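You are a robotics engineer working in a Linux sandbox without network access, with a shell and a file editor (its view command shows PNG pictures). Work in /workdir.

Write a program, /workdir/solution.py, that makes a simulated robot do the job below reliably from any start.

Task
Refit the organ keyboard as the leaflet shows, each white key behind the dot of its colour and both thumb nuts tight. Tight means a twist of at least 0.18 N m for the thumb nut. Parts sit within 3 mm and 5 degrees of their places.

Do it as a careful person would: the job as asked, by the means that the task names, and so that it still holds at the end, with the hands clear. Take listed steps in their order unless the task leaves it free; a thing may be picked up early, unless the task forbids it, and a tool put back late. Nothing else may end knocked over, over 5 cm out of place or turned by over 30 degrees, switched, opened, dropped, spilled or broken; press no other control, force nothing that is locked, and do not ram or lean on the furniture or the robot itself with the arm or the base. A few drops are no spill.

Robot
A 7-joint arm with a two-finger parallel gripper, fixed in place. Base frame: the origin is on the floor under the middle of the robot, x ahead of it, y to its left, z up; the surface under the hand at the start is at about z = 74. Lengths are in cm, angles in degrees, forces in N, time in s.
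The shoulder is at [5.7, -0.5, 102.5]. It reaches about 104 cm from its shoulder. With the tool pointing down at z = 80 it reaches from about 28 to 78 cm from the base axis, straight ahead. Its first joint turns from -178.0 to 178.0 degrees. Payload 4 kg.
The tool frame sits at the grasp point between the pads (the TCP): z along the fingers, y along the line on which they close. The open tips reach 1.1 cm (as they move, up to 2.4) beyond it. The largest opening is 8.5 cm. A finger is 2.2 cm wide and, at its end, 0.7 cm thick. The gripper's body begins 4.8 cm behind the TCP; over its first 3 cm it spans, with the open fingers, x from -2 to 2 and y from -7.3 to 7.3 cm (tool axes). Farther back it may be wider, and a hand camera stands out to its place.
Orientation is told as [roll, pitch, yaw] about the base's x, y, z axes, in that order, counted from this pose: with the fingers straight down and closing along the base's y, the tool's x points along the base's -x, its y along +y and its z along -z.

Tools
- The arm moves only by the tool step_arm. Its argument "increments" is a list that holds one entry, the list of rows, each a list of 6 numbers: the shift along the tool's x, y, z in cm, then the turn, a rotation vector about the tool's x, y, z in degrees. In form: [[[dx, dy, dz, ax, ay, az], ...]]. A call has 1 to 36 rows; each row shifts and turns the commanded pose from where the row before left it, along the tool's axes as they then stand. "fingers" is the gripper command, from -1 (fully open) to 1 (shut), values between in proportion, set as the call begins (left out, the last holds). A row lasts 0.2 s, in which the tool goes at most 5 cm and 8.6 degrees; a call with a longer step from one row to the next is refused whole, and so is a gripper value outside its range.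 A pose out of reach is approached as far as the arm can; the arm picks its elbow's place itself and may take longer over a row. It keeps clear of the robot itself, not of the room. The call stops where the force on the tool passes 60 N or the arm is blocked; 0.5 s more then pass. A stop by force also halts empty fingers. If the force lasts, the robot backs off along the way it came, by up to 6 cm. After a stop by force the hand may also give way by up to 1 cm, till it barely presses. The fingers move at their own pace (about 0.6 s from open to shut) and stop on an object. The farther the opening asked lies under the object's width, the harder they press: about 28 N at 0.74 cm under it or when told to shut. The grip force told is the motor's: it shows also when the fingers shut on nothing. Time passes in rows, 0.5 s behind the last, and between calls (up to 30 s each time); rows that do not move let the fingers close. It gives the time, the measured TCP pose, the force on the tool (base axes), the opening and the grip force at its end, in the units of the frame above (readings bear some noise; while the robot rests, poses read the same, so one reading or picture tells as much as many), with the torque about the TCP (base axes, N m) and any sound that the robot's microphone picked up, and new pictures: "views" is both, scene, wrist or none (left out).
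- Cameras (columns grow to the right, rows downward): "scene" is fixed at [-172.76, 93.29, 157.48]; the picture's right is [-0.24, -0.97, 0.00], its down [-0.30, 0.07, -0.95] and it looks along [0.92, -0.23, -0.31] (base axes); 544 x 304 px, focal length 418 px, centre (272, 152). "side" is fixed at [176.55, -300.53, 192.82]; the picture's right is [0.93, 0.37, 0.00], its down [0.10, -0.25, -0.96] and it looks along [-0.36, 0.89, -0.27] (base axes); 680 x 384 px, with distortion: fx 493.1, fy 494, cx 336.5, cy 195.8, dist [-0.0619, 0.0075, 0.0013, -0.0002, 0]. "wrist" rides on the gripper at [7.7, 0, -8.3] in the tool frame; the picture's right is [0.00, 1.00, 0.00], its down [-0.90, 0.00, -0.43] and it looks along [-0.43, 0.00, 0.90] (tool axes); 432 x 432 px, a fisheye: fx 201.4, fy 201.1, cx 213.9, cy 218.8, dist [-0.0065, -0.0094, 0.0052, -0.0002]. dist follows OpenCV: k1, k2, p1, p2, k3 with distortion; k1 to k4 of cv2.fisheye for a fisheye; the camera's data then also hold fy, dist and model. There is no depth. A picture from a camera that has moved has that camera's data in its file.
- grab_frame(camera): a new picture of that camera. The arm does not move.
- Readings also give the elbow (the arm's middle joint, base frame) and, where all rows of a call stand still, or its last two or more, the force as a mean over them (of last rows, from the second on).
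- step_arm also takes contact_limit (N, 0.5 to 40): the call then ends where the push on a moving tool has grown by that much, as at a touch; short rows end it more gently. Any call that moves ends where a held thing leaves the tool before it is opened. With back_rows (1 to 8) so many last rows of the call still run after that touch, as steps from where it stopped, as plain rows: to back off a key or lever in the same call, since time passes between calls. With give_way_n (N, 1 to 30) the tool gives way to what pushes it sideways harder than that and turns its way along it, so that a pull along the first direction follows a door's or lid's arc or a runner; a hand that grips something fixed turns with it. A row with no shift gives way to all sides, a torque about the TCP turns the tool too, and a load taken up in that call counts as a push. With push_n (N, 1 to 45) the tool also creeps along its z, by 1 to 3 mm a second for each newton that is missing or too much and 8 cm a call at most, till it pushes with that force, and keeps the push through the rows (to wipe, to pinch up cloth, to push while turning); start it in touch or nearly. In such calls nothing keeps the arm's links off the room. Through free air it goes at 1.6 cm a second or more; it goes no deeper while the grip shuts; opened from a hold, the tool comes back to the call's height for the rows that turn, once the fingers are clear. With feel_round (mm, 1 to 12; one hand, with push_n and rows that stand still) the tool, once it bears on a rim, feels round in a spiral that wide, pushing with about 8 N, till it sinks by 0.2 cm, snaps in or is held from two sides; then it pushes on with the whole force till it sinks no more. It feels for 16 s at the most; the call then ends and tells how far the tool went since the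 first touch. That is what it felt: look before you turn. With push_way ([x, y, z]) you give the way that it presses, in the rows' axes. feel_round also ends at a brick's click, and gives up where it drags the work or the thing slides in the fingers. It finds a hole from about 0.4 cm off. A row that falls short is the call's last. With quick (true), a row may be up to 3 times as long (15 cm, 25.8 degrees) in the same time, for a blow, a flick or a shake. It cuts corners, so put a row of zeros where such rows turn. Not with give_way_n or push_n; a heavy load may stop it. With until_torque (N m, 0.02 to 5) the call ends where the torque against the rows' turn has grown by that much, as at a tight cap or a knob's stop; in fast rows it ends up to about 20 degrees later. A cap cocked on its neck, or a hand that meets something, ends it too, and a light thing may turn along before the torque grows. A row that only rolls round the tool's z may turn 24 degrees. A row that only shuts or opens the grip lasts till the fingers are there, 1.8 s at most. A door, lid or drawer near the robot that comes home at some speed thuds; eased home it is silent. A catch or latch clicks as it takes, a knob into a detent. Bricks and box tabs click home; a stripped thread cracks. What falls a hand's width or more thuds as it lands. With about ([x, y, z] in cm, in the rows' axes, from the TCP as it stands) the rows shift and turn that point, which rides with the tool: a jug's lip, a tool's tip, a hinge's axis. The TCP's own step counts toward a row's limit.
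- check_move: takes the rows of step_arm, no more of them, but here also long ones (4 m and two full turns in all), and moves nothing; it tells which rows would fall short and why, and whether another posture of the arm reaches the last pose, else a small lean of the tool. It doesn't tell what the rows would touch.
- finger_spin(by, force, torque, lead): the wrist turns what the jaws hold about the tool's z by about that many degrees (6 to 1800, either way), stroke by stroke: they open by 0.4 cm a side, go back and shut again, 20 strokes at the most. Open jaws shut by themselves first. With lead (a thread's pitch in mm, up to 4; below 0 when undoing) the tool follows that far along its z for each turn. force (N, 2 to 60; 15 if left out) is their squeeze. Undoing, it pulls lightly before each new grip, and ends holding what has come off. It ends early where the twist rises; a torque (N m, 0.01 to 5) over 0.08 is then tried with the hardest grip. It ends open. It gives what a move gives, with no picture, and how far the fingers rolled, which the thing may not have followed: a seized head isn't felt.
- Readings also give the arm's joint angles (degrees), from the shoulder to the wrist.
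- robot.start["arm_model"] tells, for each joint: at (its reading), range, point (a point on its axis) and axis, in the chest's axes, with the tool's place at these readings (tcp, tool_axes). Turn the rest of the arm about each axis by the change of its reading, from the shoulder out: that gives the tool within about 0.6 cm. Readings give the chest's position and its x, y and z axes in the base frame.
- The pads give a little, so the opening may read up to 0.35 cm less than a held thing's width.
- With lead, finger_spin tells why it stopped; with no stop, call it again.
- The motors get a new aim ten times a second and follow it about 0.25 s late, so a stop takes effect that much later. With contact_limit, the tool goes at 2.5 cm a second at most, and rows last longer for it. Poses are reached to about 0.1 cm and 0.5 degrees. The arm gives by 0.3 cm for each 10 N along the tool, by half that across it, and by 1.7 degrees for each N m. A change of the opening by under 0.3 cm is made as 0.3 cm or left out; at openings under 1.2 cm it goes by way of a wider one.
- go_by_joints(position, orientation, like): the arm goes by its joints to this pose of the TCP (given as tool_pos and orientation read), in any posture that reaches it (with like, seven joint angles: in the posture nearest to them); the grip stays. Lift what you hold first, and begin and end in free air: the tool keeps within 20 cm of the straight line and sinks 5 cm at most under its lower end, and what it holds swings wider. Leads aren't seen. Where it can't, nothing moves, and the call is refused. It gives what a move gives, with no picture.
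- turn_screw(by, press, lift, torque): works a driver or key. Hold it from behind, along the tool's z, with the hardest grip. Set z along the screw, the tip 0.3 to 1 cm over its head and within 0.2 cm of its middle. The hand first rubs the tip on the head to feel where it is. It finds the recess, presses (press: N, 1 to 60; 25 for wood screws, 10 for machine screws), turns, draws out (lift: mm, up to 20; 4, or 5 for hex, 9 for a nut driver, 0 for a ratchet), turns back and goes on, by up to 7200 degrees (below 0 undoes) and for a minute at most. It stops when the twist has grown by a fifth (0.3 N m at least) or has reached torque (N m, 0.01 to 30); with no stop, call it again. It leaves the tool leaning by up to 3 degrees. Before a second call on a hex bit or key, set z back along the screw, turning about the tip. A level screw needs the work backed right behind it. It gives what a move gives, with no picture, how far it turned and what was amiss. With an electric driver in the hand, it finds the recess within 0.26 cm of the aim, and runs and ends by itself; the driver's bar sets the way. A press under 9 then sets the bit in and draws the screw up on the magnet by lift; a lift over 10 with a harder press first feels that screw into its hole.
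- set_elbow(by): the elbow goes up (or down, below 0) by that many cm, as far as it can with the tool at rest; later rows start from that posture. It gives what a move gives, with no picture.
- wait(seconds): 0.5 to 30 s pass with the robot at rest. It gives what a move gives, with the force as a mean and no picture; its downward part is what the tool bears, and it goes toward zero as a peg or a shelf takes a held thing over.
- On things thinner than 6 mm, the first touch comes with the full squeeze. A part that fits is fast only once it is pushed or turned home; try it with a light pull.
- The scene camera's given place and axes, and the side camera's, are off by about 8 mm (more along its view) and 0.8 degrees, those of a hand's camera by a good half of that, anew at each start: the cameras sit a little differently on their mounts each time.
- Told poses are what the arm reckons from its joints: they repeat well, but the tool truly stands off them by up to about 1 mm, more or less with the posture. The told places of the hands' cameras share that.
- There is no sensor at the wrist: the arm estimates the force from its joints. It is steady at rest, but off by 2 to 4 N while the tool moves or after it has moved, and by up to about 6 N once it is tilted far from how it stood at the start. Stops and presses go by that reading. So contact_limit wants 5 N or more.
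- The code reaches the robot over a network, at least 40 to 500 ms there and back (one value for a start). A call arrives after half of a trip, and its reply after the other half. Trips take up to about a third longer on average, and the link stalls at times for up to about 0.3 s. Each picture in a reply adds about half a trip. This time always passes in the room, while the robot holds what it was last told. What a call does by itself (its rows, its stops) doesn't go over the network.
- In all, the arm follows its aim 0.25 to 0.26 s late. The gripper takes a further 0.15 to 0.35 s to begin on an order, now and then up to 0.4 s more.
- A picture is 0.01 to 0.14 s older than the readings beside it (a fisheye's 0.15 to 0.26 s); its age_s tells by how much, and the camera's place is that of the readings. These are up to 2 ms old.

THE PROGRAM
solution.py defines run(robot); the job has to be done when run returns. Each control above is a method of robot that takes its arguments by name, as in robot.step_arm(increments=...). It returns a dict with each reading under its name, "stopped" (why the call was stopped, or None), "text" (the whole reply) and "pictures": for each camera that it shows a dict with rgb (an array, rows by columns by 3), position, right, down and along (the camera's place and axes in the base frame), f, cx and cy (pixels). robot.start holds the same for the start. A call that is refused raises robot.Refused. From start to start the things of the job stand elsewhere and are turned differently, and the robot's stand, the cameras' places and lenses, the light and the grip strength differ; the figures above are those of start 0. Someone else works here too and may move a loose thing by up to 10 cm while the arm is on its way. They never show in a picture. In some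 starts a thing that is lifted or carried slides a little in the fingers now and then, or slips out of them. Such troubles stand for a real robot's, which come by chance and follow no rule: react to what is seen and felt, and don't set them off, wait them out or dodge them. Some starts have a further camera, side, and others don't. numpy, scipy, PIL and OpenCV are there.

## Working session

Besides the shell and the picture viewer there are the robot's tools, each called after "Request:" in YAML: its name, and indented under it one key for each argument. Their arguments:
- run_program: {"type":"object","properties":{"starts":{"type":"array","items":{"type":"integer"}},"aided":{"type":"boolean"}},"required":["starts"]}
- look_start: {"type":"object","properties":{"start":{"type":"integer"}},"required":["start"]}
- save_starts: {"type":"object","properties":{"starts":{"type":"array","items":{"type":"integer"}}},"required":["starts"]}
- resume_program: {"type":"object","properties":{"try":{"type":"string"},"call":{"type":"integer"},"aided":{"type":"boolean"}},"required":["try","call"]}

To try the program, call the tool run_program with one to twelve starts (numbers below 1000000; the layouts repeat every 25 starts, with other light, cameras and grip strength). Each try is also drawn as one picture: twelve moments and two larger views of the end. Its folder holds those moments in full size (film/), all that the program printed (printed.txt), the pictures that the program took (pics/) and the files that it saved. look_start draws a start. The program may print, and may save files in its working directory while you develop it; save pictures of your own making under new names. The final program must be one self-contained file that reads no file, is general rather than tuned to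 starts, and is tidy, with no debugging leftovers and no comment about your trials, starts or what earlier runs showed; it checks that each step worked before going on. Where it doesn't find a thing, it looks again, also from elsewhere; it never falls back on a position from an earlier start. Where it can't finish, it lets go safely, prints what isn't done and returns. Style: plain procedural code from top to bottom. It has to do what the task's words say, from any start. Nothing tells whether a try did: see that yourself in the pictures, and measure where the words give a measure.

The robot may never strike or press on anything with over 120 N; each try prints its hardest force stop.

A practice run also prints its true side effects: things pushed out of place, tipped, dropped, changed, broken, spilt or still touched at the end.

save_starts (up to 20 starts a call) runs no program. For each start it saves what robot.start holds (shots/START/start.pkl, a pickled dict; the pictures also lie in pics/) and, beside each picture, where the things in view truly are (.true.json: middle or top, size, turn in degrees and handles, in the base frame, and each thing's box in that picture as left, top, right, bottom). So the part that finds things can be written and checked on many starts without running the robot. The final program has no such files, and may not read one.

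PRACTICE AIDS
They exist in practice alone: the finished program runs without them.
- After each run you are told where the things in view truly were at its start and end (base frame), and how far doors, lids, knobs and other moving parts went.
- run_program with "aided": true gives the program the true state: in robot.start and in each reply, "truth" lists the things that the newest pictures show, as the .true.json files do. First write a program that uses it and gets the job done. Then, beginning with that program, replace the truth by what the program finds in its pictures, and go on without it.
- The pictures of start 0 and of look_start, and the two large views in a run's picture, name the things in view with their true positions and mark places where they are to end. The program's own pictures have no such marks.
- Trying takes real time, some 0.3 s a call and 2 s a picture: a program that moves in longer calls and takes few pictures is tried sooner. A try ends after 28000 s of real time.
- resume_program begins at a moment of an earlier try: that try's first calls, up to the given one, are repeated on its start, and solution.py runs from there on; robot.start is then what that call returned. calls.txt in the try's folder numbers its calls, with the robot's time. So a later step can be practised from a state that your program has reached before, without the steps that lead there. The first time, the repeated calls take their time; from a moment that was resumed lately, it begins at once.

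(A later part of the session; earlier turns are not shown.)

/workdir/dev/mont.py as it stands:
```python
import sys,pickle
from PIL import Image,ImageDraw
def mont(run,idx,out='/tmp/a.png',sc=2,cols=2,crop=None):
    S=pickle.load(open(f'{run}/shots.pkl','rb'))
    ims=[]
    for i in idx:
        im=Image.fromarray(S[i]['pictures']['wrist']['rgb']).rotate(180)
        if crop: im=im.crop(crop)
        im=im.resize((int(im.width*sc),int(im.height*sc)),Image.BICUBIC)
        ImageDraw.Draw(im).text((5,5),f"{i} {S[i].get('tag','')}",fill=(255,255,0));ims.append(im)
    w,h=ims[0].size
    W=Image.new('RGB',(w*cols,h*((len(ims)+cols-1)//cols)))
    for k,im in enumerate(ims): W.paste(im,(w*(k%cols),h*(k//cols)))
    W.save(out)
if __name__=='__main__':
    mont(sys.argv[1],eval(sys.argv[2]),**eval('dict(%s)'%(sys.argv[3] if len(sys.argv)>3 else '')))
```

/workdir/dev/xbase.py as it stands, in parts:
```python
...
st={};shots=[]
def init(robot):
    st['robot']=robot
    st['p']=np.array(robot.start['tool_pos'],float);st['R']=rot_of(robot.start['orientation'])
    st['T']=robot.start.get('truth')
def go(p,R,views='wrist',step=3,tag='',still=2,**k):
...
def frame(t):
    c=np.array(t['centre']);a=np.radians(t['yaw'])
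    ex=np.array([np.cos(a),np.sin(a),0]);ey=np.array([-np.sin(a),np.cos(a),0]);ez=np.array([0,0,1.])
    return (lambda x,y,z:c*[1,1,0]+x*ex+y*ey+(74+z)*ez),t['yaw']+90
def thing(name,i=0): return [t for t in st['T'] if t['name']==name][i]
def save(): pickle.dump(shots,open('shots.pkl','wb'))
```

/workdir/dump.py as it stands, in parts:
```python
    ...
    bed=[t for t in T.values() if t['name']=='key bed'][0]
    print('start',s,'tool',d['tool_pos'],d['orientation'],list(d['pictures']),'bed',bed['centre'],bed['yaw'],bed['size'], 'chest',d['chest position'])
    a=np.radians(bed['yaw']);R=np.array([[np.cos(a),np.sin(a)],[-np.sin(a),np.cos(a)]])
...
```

View /tmp/a.png

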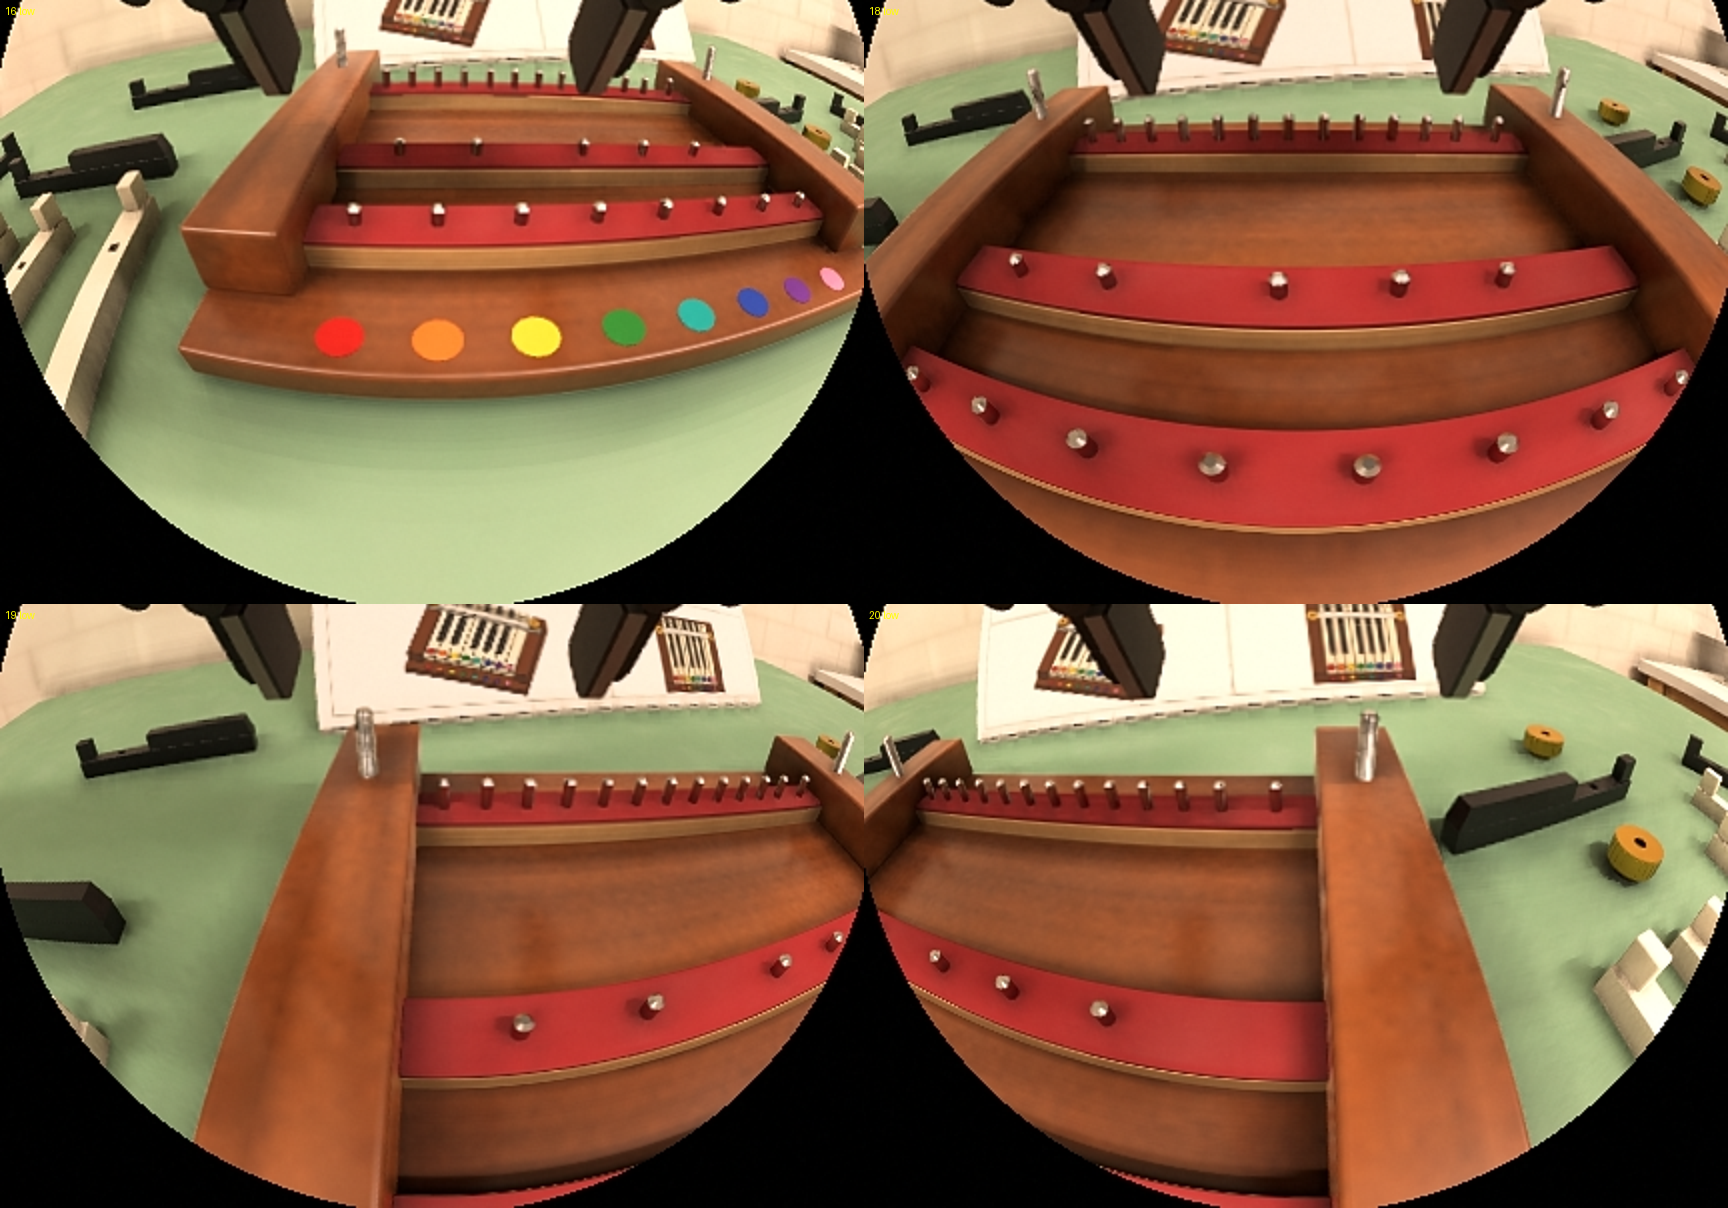

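View /tmp/b.png

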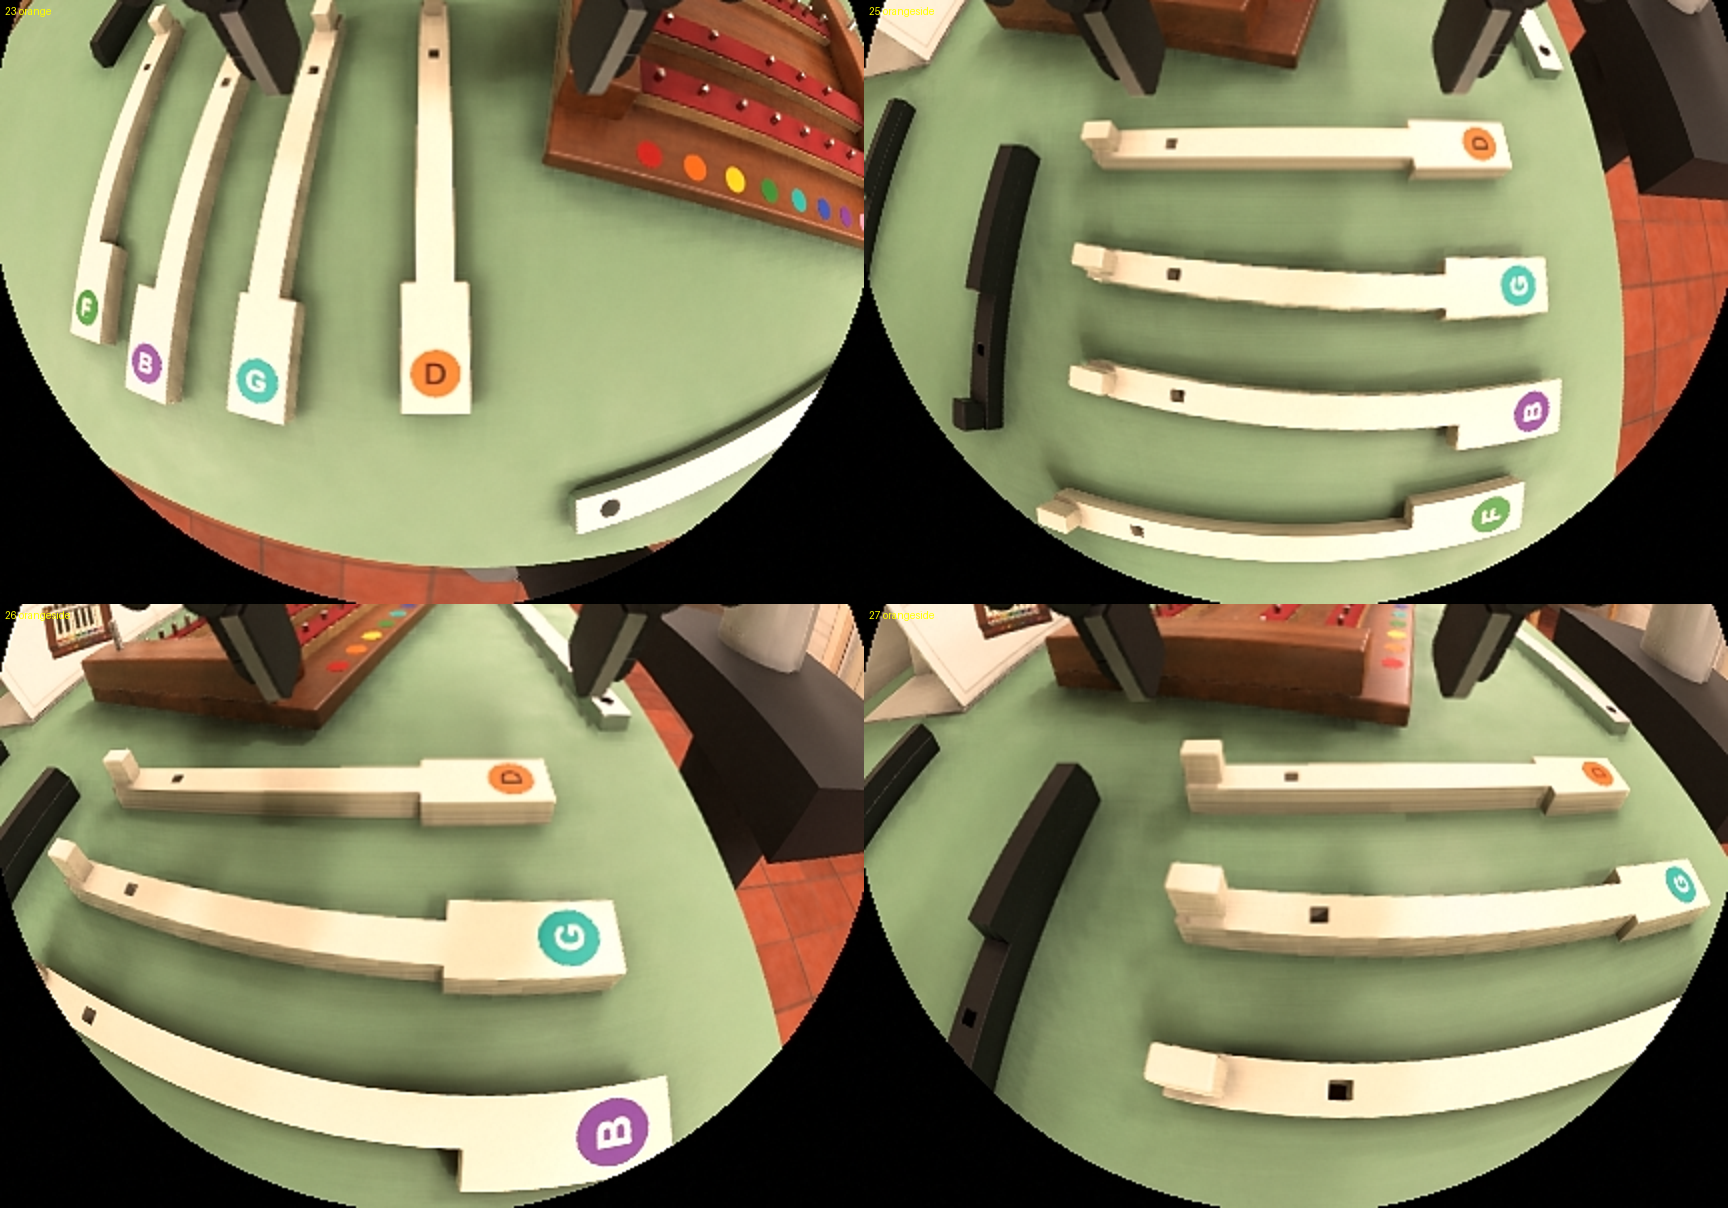

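```bash
cd /workdir; cat > dev/geo.py <<'E'
import numpy as np, cv2, pickle
from scipy.spatial.transform import Rotation as Rot
from scipy.optimize import least_squares
R0=np.diag([-1.,1,-1])
def rot_of(o): return Rot.from_euler('xyz',o,degrees=True).as_matrix()@R0
def camof(pic,cal=np.zeros(6),ex=None):
    Rc=np.array([pic['right'],pic['down'],pic['along']]).T
    U,_,Vt=np.linalg.svd(Rc);Rc=U@Vt
    p=np.array(pic['position'])+Rc@cal[:3]
    Rc=Rc@Rot.from_rotvec(cal[3:6]).as_matrix()
    if ex is not None:
        p=p+ex[:3];Rc=Rot.from_rotvec(ex[3:]).as_matrix()@Rc
    return p,Rc,pic
def proj(cam,P):
    p,Rc,pic=cam
    q=(np.asarray(P,float)-p)@Rc
    r=np.hypot(q[...,0],q[...,1])+1e-12;th=np.arctan2(r,q[...,2]);k=pic['dist'];t2=th*th
    d=th*(1+t2*(k[0]+t2*(k[1]+t2*(k[2]+t2*k[3]))))/r
    return np.stack([pic['f']*d*q[...,0]+pic['cx'],pic['fy']*d*q[...,1]+pic['cy']],-1)
def ray(cam,uv):
    p,Rc,pic=cam;uv=np.asarray(uv,float)
    x=(uv[...,0]-pic['cx'])/pic['f'];y=(uv[...,1]-pic['cy'])/pic['fy'];d=np.hypot(x,y)+1e-12;th=d.copy();k=pic['dist']
    for _ in range(8):
        t2=th*th;th=d/(1+t2*(k[0]+t2*(k[1]+t2*(k[2]+t2*k[3]))))
    return np.stack([np.sin(th)*x/d,np.sin(th)*y/d,np.cos(th)],-1)@Rc.T
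def onz(cam,uv,z):
    r=ray(cam,uv);return cam[0]+r*((z-cam[0][2])/r[...,2])[...,None]
def Rz(a): return Rot.from_euler('z',a,degrees=True).as_matrix()
def ortho(cam,org,yaw,xr,yr,z,res=0.02,interp=cv2.INTER_CUBIC):
    X,Y=np.meshgrid(np.arange(xr[0],xr[1]+1e-9,res),np.arange(yr[1],yr[0]-1e-9,-res))
    P=np.stack([X,Y,np.full_like(X,z)],-1)@Rz(yaw).T+org
    uv=proj(cam,P).astype(np.float32)
    return cv2.remap(cam[2]['rgb'],uv[...,0],uv[...,1],interp),X,Y
E
cat > dev/cal1.py <<'E'
import sys;sys.path.insert(0,'dev')
from geo import *
S=pickle.load(open('runs/005_start20/shots.pkl','rb'))
org=np.array([50.5,5.3,74]);yaw=-100
cam=camof(S[10]['pictures']['wrist'])
im,X,Y=ortho(cam,org,yaw,(-14,14),(-12,12),1.2,0.025)
for x in range(-14,15,2): cv2.line(im,(int((x+14)*40),0),(int((x+14)*40),10),(255,255,255),1);cv2.putText(im,str(x),(int((x+14)*40),22),0,.4,(255,255,255))
for y in range(-12,13,2): cv2.line(im,(0,int((12-y)*40)),(10,int((12-y)*40)),(255,255,255),1);cv2.putText(im,str(y),(12,int((12-y)*40)),0,.4,(255,255,255))
cv2.imwrite('/tmp/a.png',im[...,::-1])
for s in S[:16:3]:
    R=rot_of(s['orientation']);c=camof(s['pictures']['wrist'])
    print((R.T@(c[0]-s['tool_pos'])).round(3),np.degrees(Rot.from_matrix(R.T@c[1]).as_rotvec()).round(3),s['pictures']['wrist']['position'],s['pictures']['wrist']['age_s'])
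print((R.T@c[1]).round(4))
E
python3 dev/cal1.py
```

```text
[ 7.627 -0.056 -8.233] [-20.088 -20.034  88.395] [ 42.91   6.59 104.23] 0.224
[ 7.599 -0.041 -8.263] [-20.13  -20.026  88.384] [39.74  0.1  90.8 ] 0.196
[ 7.624 -0.076 -8.233] [-20.104 -20.027  88.376] [49.15 12.62 90.77] 0.221
[ 7.615 -0.078 -8.253] [-20.124 -20.019  88.286] [53.52 -2.39 90.81] 0.225
[ 7.616  0.072 -8.25 ] [-19.991 -19.887  88.413] [51.89 12.85 94.31] 0.198
[ 7.662 -0.068 -8.24 ] [-20.049 -20.07   88.374] [34.29  8.13 85.26] 0.215
[[-2.000e-04 -9.020e-01 -4.318e-01]
 [ 1.000e+00 -1.000e-04 -2.000e-04]
 [ 2.000e-04 -4.318e-01  9.020e-01]]
```

View /tmp/a.png

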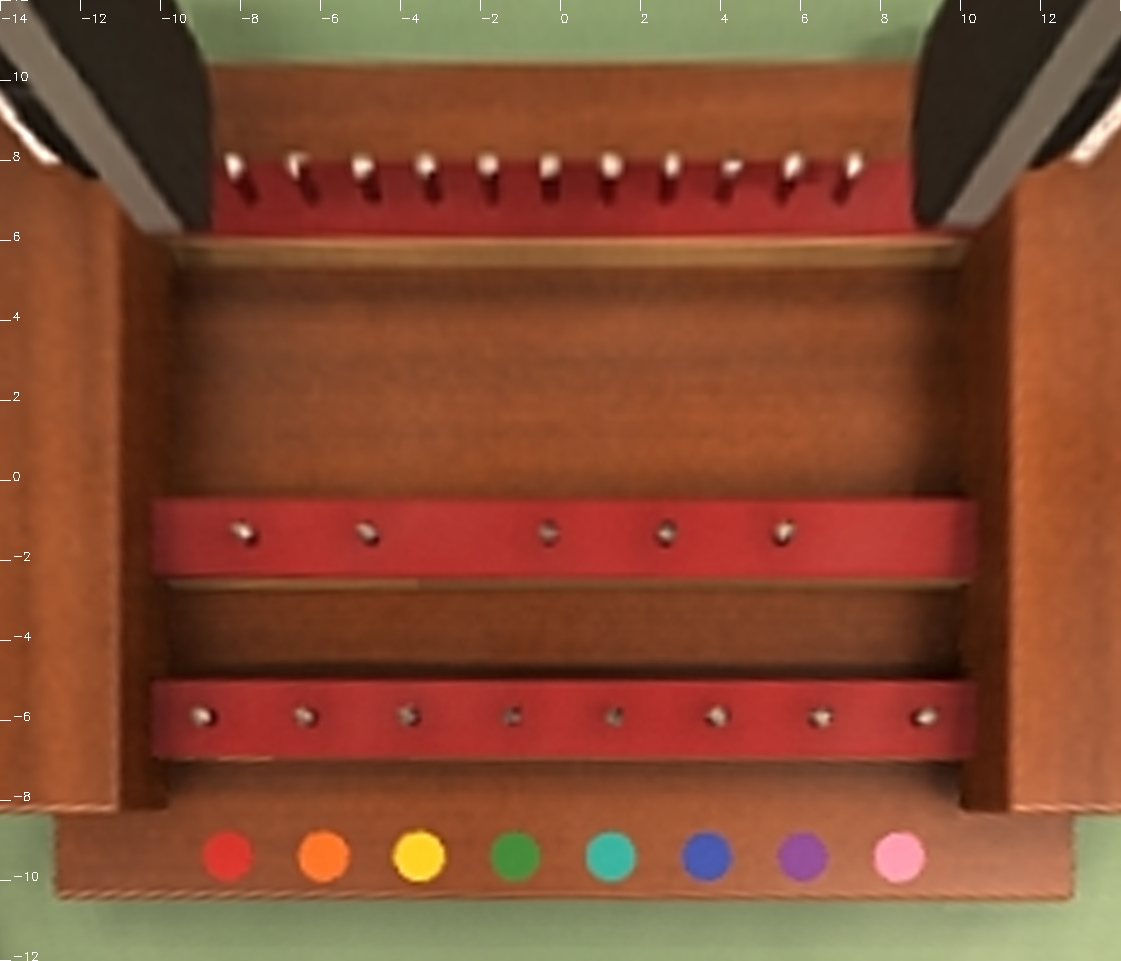

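```bash
cd /workdir; cat > dev/cal2.py <<'E'
import sys;sys.path.insert(0,'dev')
from geo import *
np.set_printoptions(suppress=True,precision=3,linewidth=150)
for run in ['runs/005_start20','runs/004_start0']:
    S=pickle.load(open(run+'/shots.pkl','rb'))
    M=np.array([[0,-.902,-.4318],[1,0,0],[0,-.4318,.902]])
    A=[];b=[]
    for s in S:
        c=camof(s['pictures']['wrist']);R=c[1]@M.T
        A.append(np.hstack([R,np.eye(3)]));b.append(c[0]-s['tool_pos'])
    A=np.vstack(A);b=np.hstack(b);x=np.linalg.lstsq(A,b,rcond=None)[0];print(x,(A@x-b).reshape(-1,3).std(0))
    print((A@x-b).reshape(-1,3)[:22].T)
    print(np.array([np.degrees(Rot.from_matrix(rot_of(s['orientation'])@(camof(s['pictures']['wrist'])[1]@M.T).T).as_rotvec()) for s in S])[:22].T)
print(S[0].keys())
E
python3 dev/cal2.py
```

```text
[ 7.705  0.001 -8.288  0.073 -0.073 -0.043] [0.015 0.015 0.016]
[[ 0.006  0.012  0.01  -0.028  0.     0.004  0.004 -0.004  0.    -0.007  0.019  0.025  0.006  0.017  0.011  0.027  0.011  0.002 -0.023 -0.013 -0.004
  -0.005]
 [-0.006 -0.04   0.018 -0.022  0.01  -0.01   0.01  -0.032 -0.03   0.002  0.     0.004  0.006  0.005 -0.008  0.008  0.009 -0.016  0.003 -0.006  0.011
   0.02 ]
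 [ 0.012 -0.001 -0.003 -0.021  0.006 -0.019  0.011 -0.037 -0.022 -0.011 -0.013  0.017  0.016  0.025 -0.005 -0.017  0.01  -0.019  0.007 -0.003  0.016
  -0.012]]
[[-0.039 -0.04  -0.045 -0.064 -0.051 -0.033 -0.048 -0.058 -0.046 -0.043 -0.042 -0.093 -0.144 -0.088  0.012  0.006  0.012 -0.012 -0.059 -0.038 -0.041
   0.014]
 [ 0.005  0.027  0.04   0.032 -0.027  0.008  0.014 -0.002  0.039  0.026  0.045  0.059  0.096  0.208  0.17  -0.003  0.033  0.031  0.012  0.007  0.009
   0.004]
 [ 0.019 -0.011 -0.016  0.005  0.007 -0.019 -0.001 -0.004 -0.004 -0.091 -0.002 -0.07   0.011 -0.09  -0.029  0.013 -0.033 -0.005 -0.044 -0.043 -0.059
  -0.012]]
[ 7.727  1.305 -8.264  0.91  -0.847 -0.012] [0.015 0.017 0.009]
[[-0.028 -0.006 -0.007  0.003  0.021 -0.001  0.014  0.02   0.004 -0.021]
 [ 0.015  0.024 -0.012  0.024 -0.01  -0.025 -0.021 -0.004  0.001  0.008]
 [ 0.006  0.007 -0.002 -0.018  0.009 -0.004 -0.01   0.012  0.001 -0.002]]
[[-0.006 -0.021 -0.004  0.03   0.034  0.049  0.01  -0.003 -0.047  0.059]
 [-0.105 -0.12  -0.119 -0.129 -0.104 -0.116 -0.121 -0.104 -0.107 -0.094]
 [-0.006  0.007  0.019  0.03  -0.003 -0.001  0.034  0.022  0.01  -0.033]]
dict_keys(['stopped', 'text', 'clock', 'tool_pos', 'orientation', 'ft_force', 'mean force', 'wrist_torque', 'grip_width', 'grasp_force', 'joint angles', 'elbow', "joints allow a turn about the tool's z of", 'chest position', 'chest axes', 'truth', 'pictures'])
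```

```bash
cd /workdir; cat > dev/cal3.py <<'E'
import sys;sys.path.insert(0,'dev')
from geo import *
from scipy.ndimage import map_coordinates
np.set_printoptions(suppress=True,precision=3,linewidth=170)
S=pickle.load(open('runs/005_start20/shots.pkl','rb'))
def sample(img,uv): return np.stack([map_coordinates(img[...,c],[uv[...,1],uv[...,0]],order=1,mode='nearest') for c in range(3)],-1)
def edges(cam,P,N,rng=3.0):
    # P points, N outward 3D normals; returns measured uv, image normal, strength
    uv=proj(cam,P);n=proj(cam,P+N[0]*.01)-uv;t=proj(cam,P+N[1]*.01)-uv
    t/=np.linalg.norm(t,axis=1)[:,None];m=np.stack([-t[:,1],t[:,0]],1);m*=np.sign((m*n).sum(1))[:,None]
    s=np.arange(-rng-1,rng+1.01,.25)
    img=cam[2]['rgb'].astype(float)
    pr=sample(img,uv[:,None]+s[None,:,None]*m[:,None])
    g=np.linalg.norm(pr[:,4:]-pr[:,:-4],axis=2);sg=s[2:-2]
    k=g[:,2:-2].argmax(1)+2
    W=np.clip(g-0.5*g[np.arange(len(k)),k][:,None],0,None)*(abs(np.arange(len(sg))[None]-k[:,None])<=6)
    off=(W*sg).sum(1)/(W.sum(1)+1e-9)
    return uv+off[:,None]*m,m,g.max(1)
if __name__=='__main__':
  idx=[0,1,2,3,4,5,6,10,11,12,13,14,15,16,17,21,23,24,25,28,29]
  x=np.r_[np.zeros(6),50.5,5.3,-100,1.2,2.4,0.62]
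  ang=np.arange(16)*np.pi/8;c=np.stack([np.cos(ang),np.sin(ang),0*ang],1);tg=np.stack([-np.sin(ang),np.cos(ang),0*ang],1)
  def pts(x):
    C=np.array([[(i-3.5)*x[10],-9.35,x[9]] for i in range(8)])
    return ((C[:,None]+x[11]*c[None]).reshape(-1,3))@Rz(x[8]).T+[x[6],x[7],74]
  ex=np.zeros((len(S),6))
  for it,rng in enumerate([5,4,3,2,2,2]):
    obs=[]
    for i in idx:
        cam=camof(S[i]['pictures']['wrist'],x[:6],ex[i]);P=pts(x)
        uv,m,g=edges(cam,P,(np.tile(c,(8,1))@Rz(x[8]).T,np.tile(tg,(8,1))@Rz(x[8]).T),rng)
        ok=(np.hypot(uv[:,0]-214,uv[:,1]-219)<205)&(uv[:,1]<250)&(g>20)&(np.linalg.norm(P-cam[0],axis=1)<32)
        ok&=np.repeat(ok.reshape(8,16).sum(1)>11,16)
        obs.append((i,ok,uv[ok],m[ok]))
    def res(v,each=False):
        P=pts(v);e=v[12:].reshape(-1,3) if len(v)>12 else np.zeros((len(idx),3))
        r=[((proj(camof(S[i]['pictures']['wrist'],v[:6],np.r_[e[j],0,0,0]),P[ok])-uv)*m).sum(1) for j,(i,ok,uv,m) in enumerate(obs)]
        return r if each else np.concatenate(r+[e.ravel()/0.03])
    if it<4: x=least_squares(res,x,loss='soft_l1',f_scale=.3).x;v=x
    else:
        v=least_squares(res,np.r_[x,np.zeros(3*len(idx))],loss='soft_l1',f_scale=.3).x;x=v[:12];ex[idx,:3]=v[12:].reshape(-1,3)
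    print(x[:3],np.degrees(x[3:6]),x[6:],[ (len(r),round(float(np.sqrt(np.mean(r**2))),2)) for r in res(v,True) if len(r)])
  print(ex[idx,:3].T)
  np.save('/tmp/cal20.npy',x)
E
python3 dev/cal3.py
```

```text
[-0.073 -0.007  0.112] [-0.021  0.225  0.305] [  50.623    5.273 -100.206    1.454    2.351    0.59 ] [(128, 0.99), (128, 1.14), (128, 1.41), (128, 1.42), (96, 1.12), (111, 1.25), (96, 1.2), (128, 1.6), (128, 0.99), (96, 0.92), (48, 1.21), (126, 3.2), (112, 3.51), (128, 3.31), (87, 3.39), (62, 3.88), (70, 3.25), (79, 2.38)]
[-0.063 -0.035  0.112] [-0.082  0.219  0.342] [  50.629    5.283 -100.258    1.451    2.35     0.601] [(128, 0.78), (128, 0.4), (128, 0.94), (128, 0.81), (96, 1.04), (111, 1.07), (96, 1.04), (128, 1.04), (128, 0.68), (96, 0.88), (48, 1.08), (128, 0.26), (112, 0.47), (128, 0.67), (96, 0.97), (63, 0.9), (57, 1.39), (80, 0.7)]
[-0.061 -0.036  0.117] [-0.077  0.218  0.341] [  50.633    5.283 -100.264    1.446    2.35     0.599] [(128, 0.52), (128, 0.15), (128, 0.44), (128, 0.43), (96, 0.71), (110, 0.68), (96, 0.75), (128, 0.96), (128, 0.57), (96, 0.58), (48, 0.72), (128, 0.26), (112, 0.24), (128, 0.68), (96, 0.49), (64, 0.44), (45, 0.55), (80, 0.53)]
[-0.06  -0.035  0.119] [-0.069  0.215  0.339] [  50.636    5.283 -100.262    1.443    2.35     0.598] [(128, 0.22), (128, 0.16), (128, 0.2), (128, 0.25), (96, 0.32), (110, 0.36), (96, 0.38), (128, 0.98), (128, 0.23), (96, 0.3), (48, 0.54), (128, 0.27), (112, 0.24), (128, 0.69), (96, 0.19), (64, 0.22), (45, 0.24), (80, 0.18)]
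[-0.012 -0.025  0.116] [-0.032  0.104  0.29 ] [  50.631    5.283 -100.281    1.456    2.349    0.598] [(128, 0.19), (128, 0.14), (128, 0.14), (128, 0.11), (96, 0.16), (110, 0.33), (96, 0.21), (128, 0.17), (128, 0.15), (96, 0.27), (48, 0.54), (128, 0.13), (112, 0.18), (128, 0.17), (96, 0.14), (64, 0.17), (45, 0.17), (80, 0.16)]
[-0.012 -0.024  0.116] [-0.028  0.105  0.289] [  50.631    5.282 -100.284    1.456    2.349    0.599] [(128, 0.19), (128, 0.14), (128, 0.15), (128, 0.11), (96, 0.15), (108, 0.31), (96, 0.21), (128, 0.14), (128, 0.15), (96, 0.25), (48, 0.52), (128, 0.14), (112, 0.17), (128, 0.16), (96, 0.14), (64, 0.17), (45, 0.17), (80, 0.16)]
[[ 0.013 -0.002 -0.013 -0.025  0.002 -0.004  0.     0.125  0.009 -0.011 -0.002 -0.     0.023 -0.005 -0.002  0.    -0.014  0.011 -0.     0.011 -0.003]
 [ 0.031 -0.018 -0.002 -0.006  0.02  -0.004  0.008  0.026  0.013  0.001 -0.004  0.    -0.005 -0.031 -0.072 -0.     0.002  0.003 -0.    -0.005  0.005]
 [ 0.001 -0.005 -0.014 -0.005  0.003  0.02   0.021 -0.004  0.     0.022  0.001  0.    -0.008  0.002 -0.03  -0.    -0.003  0.001 -0.     0.     0.007]]
```

```bash
cd /workdir; cat > dev/bedfit.py <<'E'
import sys;sys.path.insert(0,'dev')
from geo import *
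from cal3 import edges,S
x0=np.load('/tmp/cal20.npy')
par=dict(W=12.6,yf=-10.35,yb=10.35,zb=1.4,ci=9.6,cyf=-8.05,cz=3.85,fz=2.4,f1a=-7,f1b=-5.2,f2a=-2.8,f2b=-0.95,f3a=5.2,f3b=7.0,fz3=2.4,dz=1.45,dy=-9.35,dr=.6,dp=2.35)
names=list(par)
def model(p):
    L=[]
    def seg(a,b,n):
        a=np.array(a,float);b=np.array(b,float);t=np.linspace(.06,.94,n)[:,None];L.append((a+t*(b-a),np.tile((b-a)/np.linalg.norm(b-a),(n,1))))
    g=lambda k:p[k]
    seg([-g('W'),g('yf'),g('zb')],[g('W'),g('yf'),g('zb')],20)
    seg([-g('W'),g('yf'),0],[g('W'),g('yf'),0],20)
    seg([-g('ci'),g('yb'),g('zb')],[g('ci'),g('yb'),g('zb')],20)
    for s in(-1,1):
        seg([s*g('W'),g('yf'),g('zb')],[s*g('W'),g('cyf'),g('zb')],4)
        seg([s*g('W'),g('cyf'),g('cz')],[s*g('W'),g('yb'),g('cz')],20)
        seg([s*g('W'),g('yf'),0],[s*g('W'),g('yb'),0],20)
        seg([s*g('ci'),g('cyf'),g('cz')],[s*g('ci'),g('yb'),g('cz')],20)
        seg([s*g('ci'),g('yb'),g('cz')],[s*g('W'),g('yb'),g('cz')],5)
        seg([s*g('ci'),g('cyf'),g('cz')],[s*g('W'),g('cyf'),g('cz')],5)
        for a,b in (('f1a','f1b'),('f2a','f2b')): seg([s*g('ci'),g(a),g('fz')],[s*g('ci'),g(b),g('fz')],4)
    for k in('f1a','f1b','f2a','f2b'): seg([-g('ci'),g(k),g('fz')],[g('ci'),g(k),g('fz')],20)
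    for k in('f3a','f3b'): seg([-g('ci'),g(k),g('fz3')],[g('ci'),g(k),g('fz3')],20)
    ang=np.arange(12)*np.pi/6
    for i in range(8): L.append((np.stack([(i-3.5)*g('dp')+g('dr')*np.cos(ang),g('dy')+g('dr')*np.sin(ang),0*ang+g('dz')],1),np.stack([-np.sin(ang),np.cos(ang),0*ang],1)))
    return np.vstack([l[0] for l in L]),np.vstack([l[1] for l in L]),np.concatenate([[i]*len(l[0]) for i,l in enumerate(L)])
def boxes(p):
    return [([-p['W'],p['yf'],0],[p['W'],p['yb'],p['zb']]),([-p['W'],p['cyf'],0],[-p['ci'],p['yb'],p['cz']]),([p['ci'],p['cyf'],0],[p['W'],p['yb'],p['cz']])]+[([-p['ci'],p[f'f{i}a'],0],[p['ci'],p[f'f{i}b'],p['fz']]) for i in(1,2,3)]
def visible(P,c,bx):
    ok=np.ones(len(P),bool);d=c-P
    for lo,hi in bx:
        lo=np.array(lo)+.03;hi=np.array(hi)-.03
        a=(lo-P)/d;b=(hi-P)/d;t0=np.minimum(a,b).max(1);t1=np.maximum(a,b).min(1)
        ok&=~((t1>t0)&(t1>0))
    return ok
idx=list(range(21))
org=np.array([x0[6],x0[7],74]);Rb=Rz(x0[8])
def bedcam(i,e):
    p,R,pic=camof(S[i]['pictures']['wrist'],x0[:6])
    p=Rb.T@(p-org);R=Rb.T@R
    return p+e[:3],R@Rot.from_rotvec(e[3:]).as_matrix(),pic
if __name__=='__main__':
  v=np.r_[[par[k] for k in names],np.zeros(6*len(idx))];n=len(names)
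  for it,rng in enumerate([5,4,3,2,1.5,1.5]):
    p=dict(zip(names,v));P,T,ID=model(p);obs=[]
    for j,i in enumerate(idx):
        cam=bedcam(i,v[n+6*j:n+6*j+6])
        N=np.cross(T,cam[0]-P);N/=np.linalg.norm(N,axis=1)[:,None]
        uv,m,g=edges(cam,P,(N,T),rng)
        dark=cv2.dilate((cam[2]['rgb'].max(2)<60).astype(np.uint8),np.ones((9,9)))
        ok=(np.hypot(uv[:,0]-214,uv[:,1]-219)<210)&((uv[:,1]<250)|((abs(uv[:,0]-216)<62)&(uv[:,1]<330)))&(g>14)&visible(P,cam[0],boxes(p))
        obs.append((i,ok,uv[ok],m[ok]))
    def res(v,each=False):
        P=model(dict(zip(names,v)))[0];e=v[n:].reshape(-1,6)
        r=[((proj(bedcam(i,e[j]),P[ok])-uv)*m).sum(1) for j,(i,ok,uv,m) in enumerate(obs)]
        return r if each else np.concatenate(r+[(e/[.05,.05,.05,.003,.003,.003]).ravel(),[(v[names.index('dp')]-2.35)*1000,(v[1]+v[2])*1000]])
    v=least_squares(res,v,loss='soft_l1',f_scale=.25,max_nfev=12).x
    print({k:round(float(a),3) for k,a in zip(names,v)},np.median(abs(np.concatenate(res(v,True)))))
  print(v[n:].reshape(-1,6)[:,:3].T);print(np.degrees(v[n:].reshape(-1,6)[:,3:].T))
  r=np.concatenate(res(v,True));ids=np.concatenate([ID[o[1]] for o in obs])
  print([(int(k),int((ids==k).sum()),round(float(np.median(abs(r[ids==k]))),2)) for k in np.unique(ids)])
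  pickle.dump((dict(zip(names,v)),v[n:].reshape(-1,6)),open('/tmp/bedfit.pkl','wb'))
E
time python3 dev/bedfit.py
```

```text
{'W': 12.569, 'yf': -10.284, 'yb': 10.284, 'zb': 1.337, 'ci': 9.662, 'cyf': -8.126, 'cz': 3.649, 'fz': 2.325, 'f1a': -6.976, 'f1b': -5.127, 'f2a': -2.743, 'f2b': -0.926, 'f3a': 5.121, 'f3b': 7.009, 'fz3': 2.368, 'dz': 1.444, 'dy': -9.33, 'dr': 0.601, 'dp': 2.351} 0.25358545048808057
{'W': 12.631, 'yf': -10.346, 'yb': 10.346, 'zb': 1.192, 'ci': 9.712, 'cyf': -8.165, 'cz': 3.515, 'fz': 2.196, 'f1a': -6.99, 'f1b': -5.135, 'f2a': -2.744, 'f2b': -0.918, 'f3a': 5.16, 'f3b': 7.065, 'fz3': 2.199, 'dz': 1.321, 'dy': -9.358, 'dr': 0.603, 'dp': 2.36} 0.23359802126695803
{'W': 12.63, 'yf': -10.345, 'yb': 10.345, 'zb': 1.188, 'ci': 9.711, 'cyf': -8.163, 'cz': 3.516, 'fz': 2.196, 'f1a': -6.988, 'f1b': -5.137, 'f2a': -2.738, 'f2b': -0.917, 'f3a': 5.181, 'f3b': 7.081, 'fz3': 2.173, 'dz': 1.314, 'dy': -9.355, 'dr': 0.602, 'dp': 2.361} 0.21466996967547955
{'W': 12.625, 'yf': -10.344, 'yb': 10.344, 'zb': 1.189, 'ci': 9.705, 'cyf': -8.163, 'cz': 3.521, 'fz': 2.198, 'f1a': -6.986, 'f1b': -5.135, 'f2a': -2.736, 'f2b': -0.914, 'f3a': 5.192, 'f3b': 7.09, 'fz3': 2.17, 'dz': 1.309, 'dy': -9.352, 'dr': 0.602, 'dp': 2.362} 0.20337262258562452
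{'W': 12.624, 'yf': -10.345, 'yb': 10.345, 'zb': 1.189, 'ci': 9.704, 'cyf': -8.164, 'cz': 3.522, 'fz': 2.196, 'f1a': -6.985, 'f1b': -5.138, 'f2a': -2.735, 'f2b': -0.913, 'f3a': 5.194, 'f3b': 7.092, 'fz3': 2.172, 'dz': 1.307, 'dy': -9.352, 'dr': 0.601, 'dp': 2.362} 0.20270332908357386
{'W': 12.624, 'yf': -10.346, 'yb': 10.346, 'zb': 1.188, 'ci': 9.704, 'cyf': -8.166, 'cz': 3.521, 'fz': 2.195, 'f1a': -6.983, 'f1b': -5.14, 'f2a': -2.735, 'f2b': -0.913, 'f3a': 5.195, 'f3b': 7.094, 'fz3': 2.17, 'dz': 1.306, 'dy': -9.352, 'dr': 0.601, 'dp': 2.362} 0.20189198158388647
[[-0.006 -0.003  0.007  0.047 -0.002  0.001 -0.033  0.005  0.007  0.033 -0.038 -0.016 -0.043 -0.026 -0.001  0.004  0.018  0.07   0.012 -0.016  0.055]
 [ 0.001  0.009  0.002 -0.009  0.025  0.038  0.     0.124  0.108  0.089  0.125  0.012  0.038  0.077  0.045 -0.    -0.036 -0.017 -0.007 -0.054  0.003]
 [ 0.035 -0.069 -0.072 -0.07  -0.05  -0.037  0.012 -0.022 -0.036 -0.026 -0.04  -0.025 -0.003 -0.001 -0.021 -0.077 -0.072 -0.132 -0.128 -0.104 -0.084]]
[[-0.081  0.037  0.07   0.071 -0.044  0.023 -0.142 -0.028 -0.023  0.006 -0.008  0.001  0.014  0.029  0.094  0.148  0.105  0.043  0.105 -0.05  -0.048]
 [ 0.073  0.074  0.029  0.016 -0.01   0.007  0.091  0.061 -0.028 -0.002  0.054  0.078  0.01   0.017  0.005  0.006  0.067 -0.004 -0.051  0.199 -0.039]
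 [-0.009 -0.049 -0.026 -0.018 -0.069  0.002  0.022  0.026  0.008  0.019 -0.015  0.074  0.014  0.04   0.025  0.02   0.127 -0.035 -0.022  0.009 -0.044]]
[(0, 273, 0.45), (1, 56, 0.33), (2, 354, 0.16), (3, 42, 0.18), (4, 295, 0.16), (6, 309, 0.16), (7, 65, 0.19), (8, 63, 0.61), (9, 42, 0.19), (10, 54, 0.22), (11, 36, 0.2), (12, 261, 0.19), (14, 290, 0.17), (15, 55, 0.23), (16, 55, 0.54), (17, 48, 0.22), (18, 63, 0.21), (19, 305, 0.36), (20, 343, 0.29), (21, 387, 0.27), (22, 380, 0.23), (23, 367, 0.35), (24, 343, 0.38), (25, 159, 0.11), (26, 180, 0.14), (27, 180, 0.15), (28, 172, 0.11), (29, 180, 0.09), (30, 180, 0.1), (31, 171, 0.1), (32, 148, 0.13)]
real	0m17.167s
user	0m24.112s
sys	0m0.237s
```

```bash
cd /workdir; cat > dev/ov.py <<'E'
import sys;sys.path.insert(0,'dev')
from bedfit import *
p,E=pickle.load(open('/tmp/bedfit.pkl','rb'))
def plane(i,o,u,v,ur,vr,res):
    cam=bedcam(i,E[i])
    U,V=np.meshgrid(np.arange(ur[0],ur[1]+1e-9,res),np.arange(vr[1],vr[0]-1e-9,-res))
    uv=proj(cam,np.array(o)+U[...,None]*np.array(u)+V[...,None]*np.array(v)).astype(np.float32)
    return cv2.remap(cam[2]['rgb'],uv[...,0],uv[...,1],cv2.INTER_CUBIC)
def ticks(im,ur,vr,res,du=1,dv=.5):
    im=im.copy()
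    for x in np.arange(np.ceil(ur[0]),ur[1],du): c=int(round((x-ur[0])/res));cv2.line(im,(c,0),(c,8),(0,255,255),1);cv2.putText(im,'%g'%x,(c+2,18),0,.35,(0,255,255))
    for y in np.arange(np.ceil(vr[0]/dv)*dv,vr[1],dv): c=int(round((vr[1]-y)/res));cv2.line(im,(0,c),(8,c),(0,255,255),1);cv2.line(im,(im.shape[1]-8,c),(im.shape[1],c),(0,255,255),1);cv2.putText(im,'%g'%y,(10,c+3),0,.35,(0,255,255))
    return im
if __name__=='__main__':
    ims=[]
    ur=(-13,3);res=.01
    for i,y,vr in [(16,-6.06,(1.5,3.5)),(15,-6.06,(1.5,3.5)),(18,-1.83,(1.5,3.5)),(19,6.14,(1.5,6.3))]:
        ims.append(ticks(plane(i,[0,y,0],[1,0,0],[0,0,1],ur,vr,res),ur,vr,res))
    cv2.imwrite('/tmp/a.png',np.vstack(ims)[...,::-1])
E
python3 dev/ov.py
```

```text
(no output)
```

View /tmp/a.png

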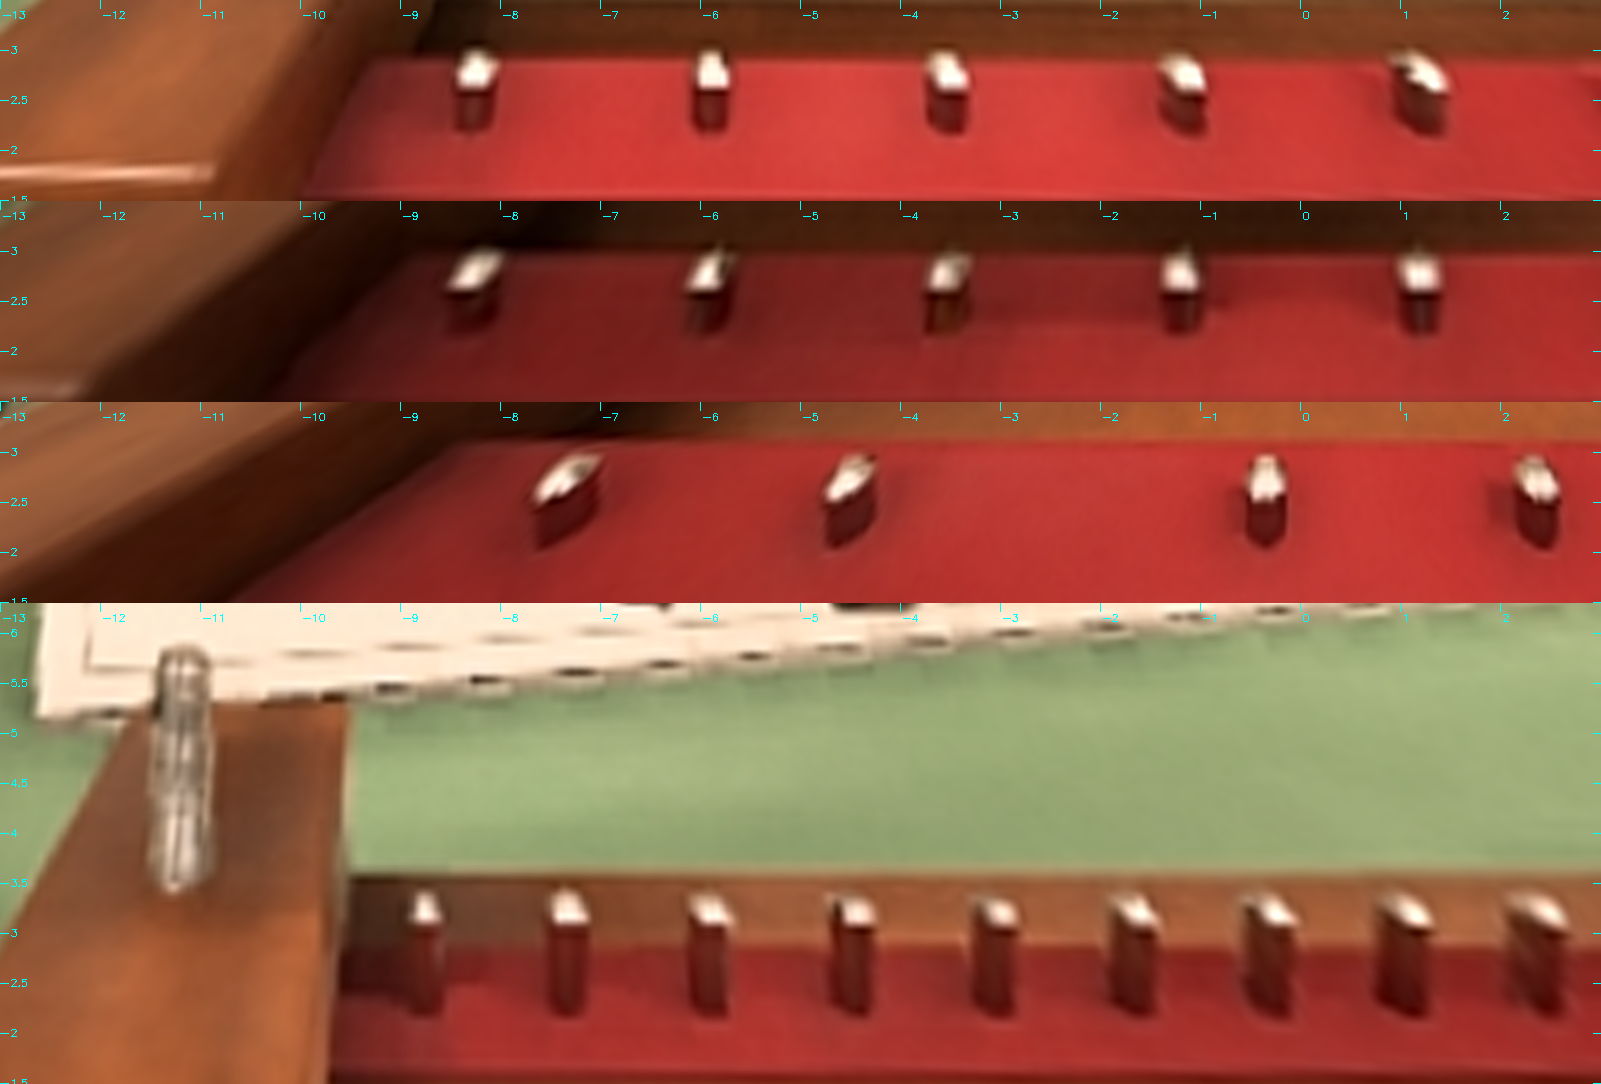

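```bash
cd /workdir
cat > dev/x2.py <<'E'
def cmd(w): return 1-2*w/8.5
def run(robot):
    init(robot)
    B,yaw=frame(thing('key bed'))
    go(B(0,0,14),rot_of([0,0,yaw]),fingers=-1,tag='over')
    for tgt in [B(7,12,9),B(0,0,12),B(-7,-8,9),B(0,0,12)]:
        go(tgt,rot_of([0,0,yaw]),tag='hyst',still=0)
        for k in range(2):
            r=robot.grab_frame(camera='wrist');r['tag']='again';shots.append(r);print(r['text'][:200])
            robot.wait(seconds=1)
    spot=np.array([35,-38,80.])
    go(spot+[0,0,8],rot_of([0,0,0]),views='none')
    for w in (0,1.3,2.0,3.0,4.0,8.5):
        go(spot-[0,0,2.5],rot_of([0,0,0]),fingers=cmd(w),tag='w%g'%w,still=5)
        go(spot-[0,0,6],rot_of([0,0,0]),step=.1,contact_limit=6,views='none')
        print(robot.wait(seconds=1)['text'].replace('\n',' ')[:200])
    go(spot+[0,0,8],rot_of([0,0,0]),views='none')
    for name,i,yo in [('orange dot key',0,0),('black key',4,-2),('key rail',0,0)]:
        t=dict(thing(name,i))
        if name=='key rail': t['yaw']-=90
        K,ky=frame(t)
        ky=(ky+90)%180-90 if name!='key rail' else -90+(ky+90+90)%180-90
        R=rot_of([0,0,ky])
        go(K(0,yo,12),R,fingers=cmd(3),views='none')
        go(K(0,yo,2.8),R,tag='pre')
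        go(K(0,yo,2.8),R,fingers=1,still=5,tag='grip')
        go(K(0,yo,8),R,tag='lift')
        s=1 if name=='orange dot key' else -1
        R2=R@Rot.from_euler('x',-s*50,degrees=True).as_matrix()
        go(K(0,yo,9),R2,views='none')
        tip=K(0,yo,3.3)
        go(tip-R2[:,2]*2,R2,contact_limit=8,tag='tilt')
        go(st['p'],R2,fingers=cmd(3),still=5,tag='rel')
        go(K(0,yo,12),R,fingers=-1,tag='after')
        if name!='key rail':
          for dy in(-90,90):
            if abs(ky+dy)>110: continue
            R3=rot_of([0,-30,ky+dy])
            go(K(0,yo,12),rot_of([0,0,ky+dy]),views='none')
            d=rot_of([0,0,ky+dy])[:,0]
            go(K(0,yo,6)-d*1,R3,tag='side')
            go(K(0,yo,12),rot_of([0,0,ky+dy]),views='none')
    save()
E
cat dev/xbase.py dev/x2.py > solution.py
```

```text
(no output)
```

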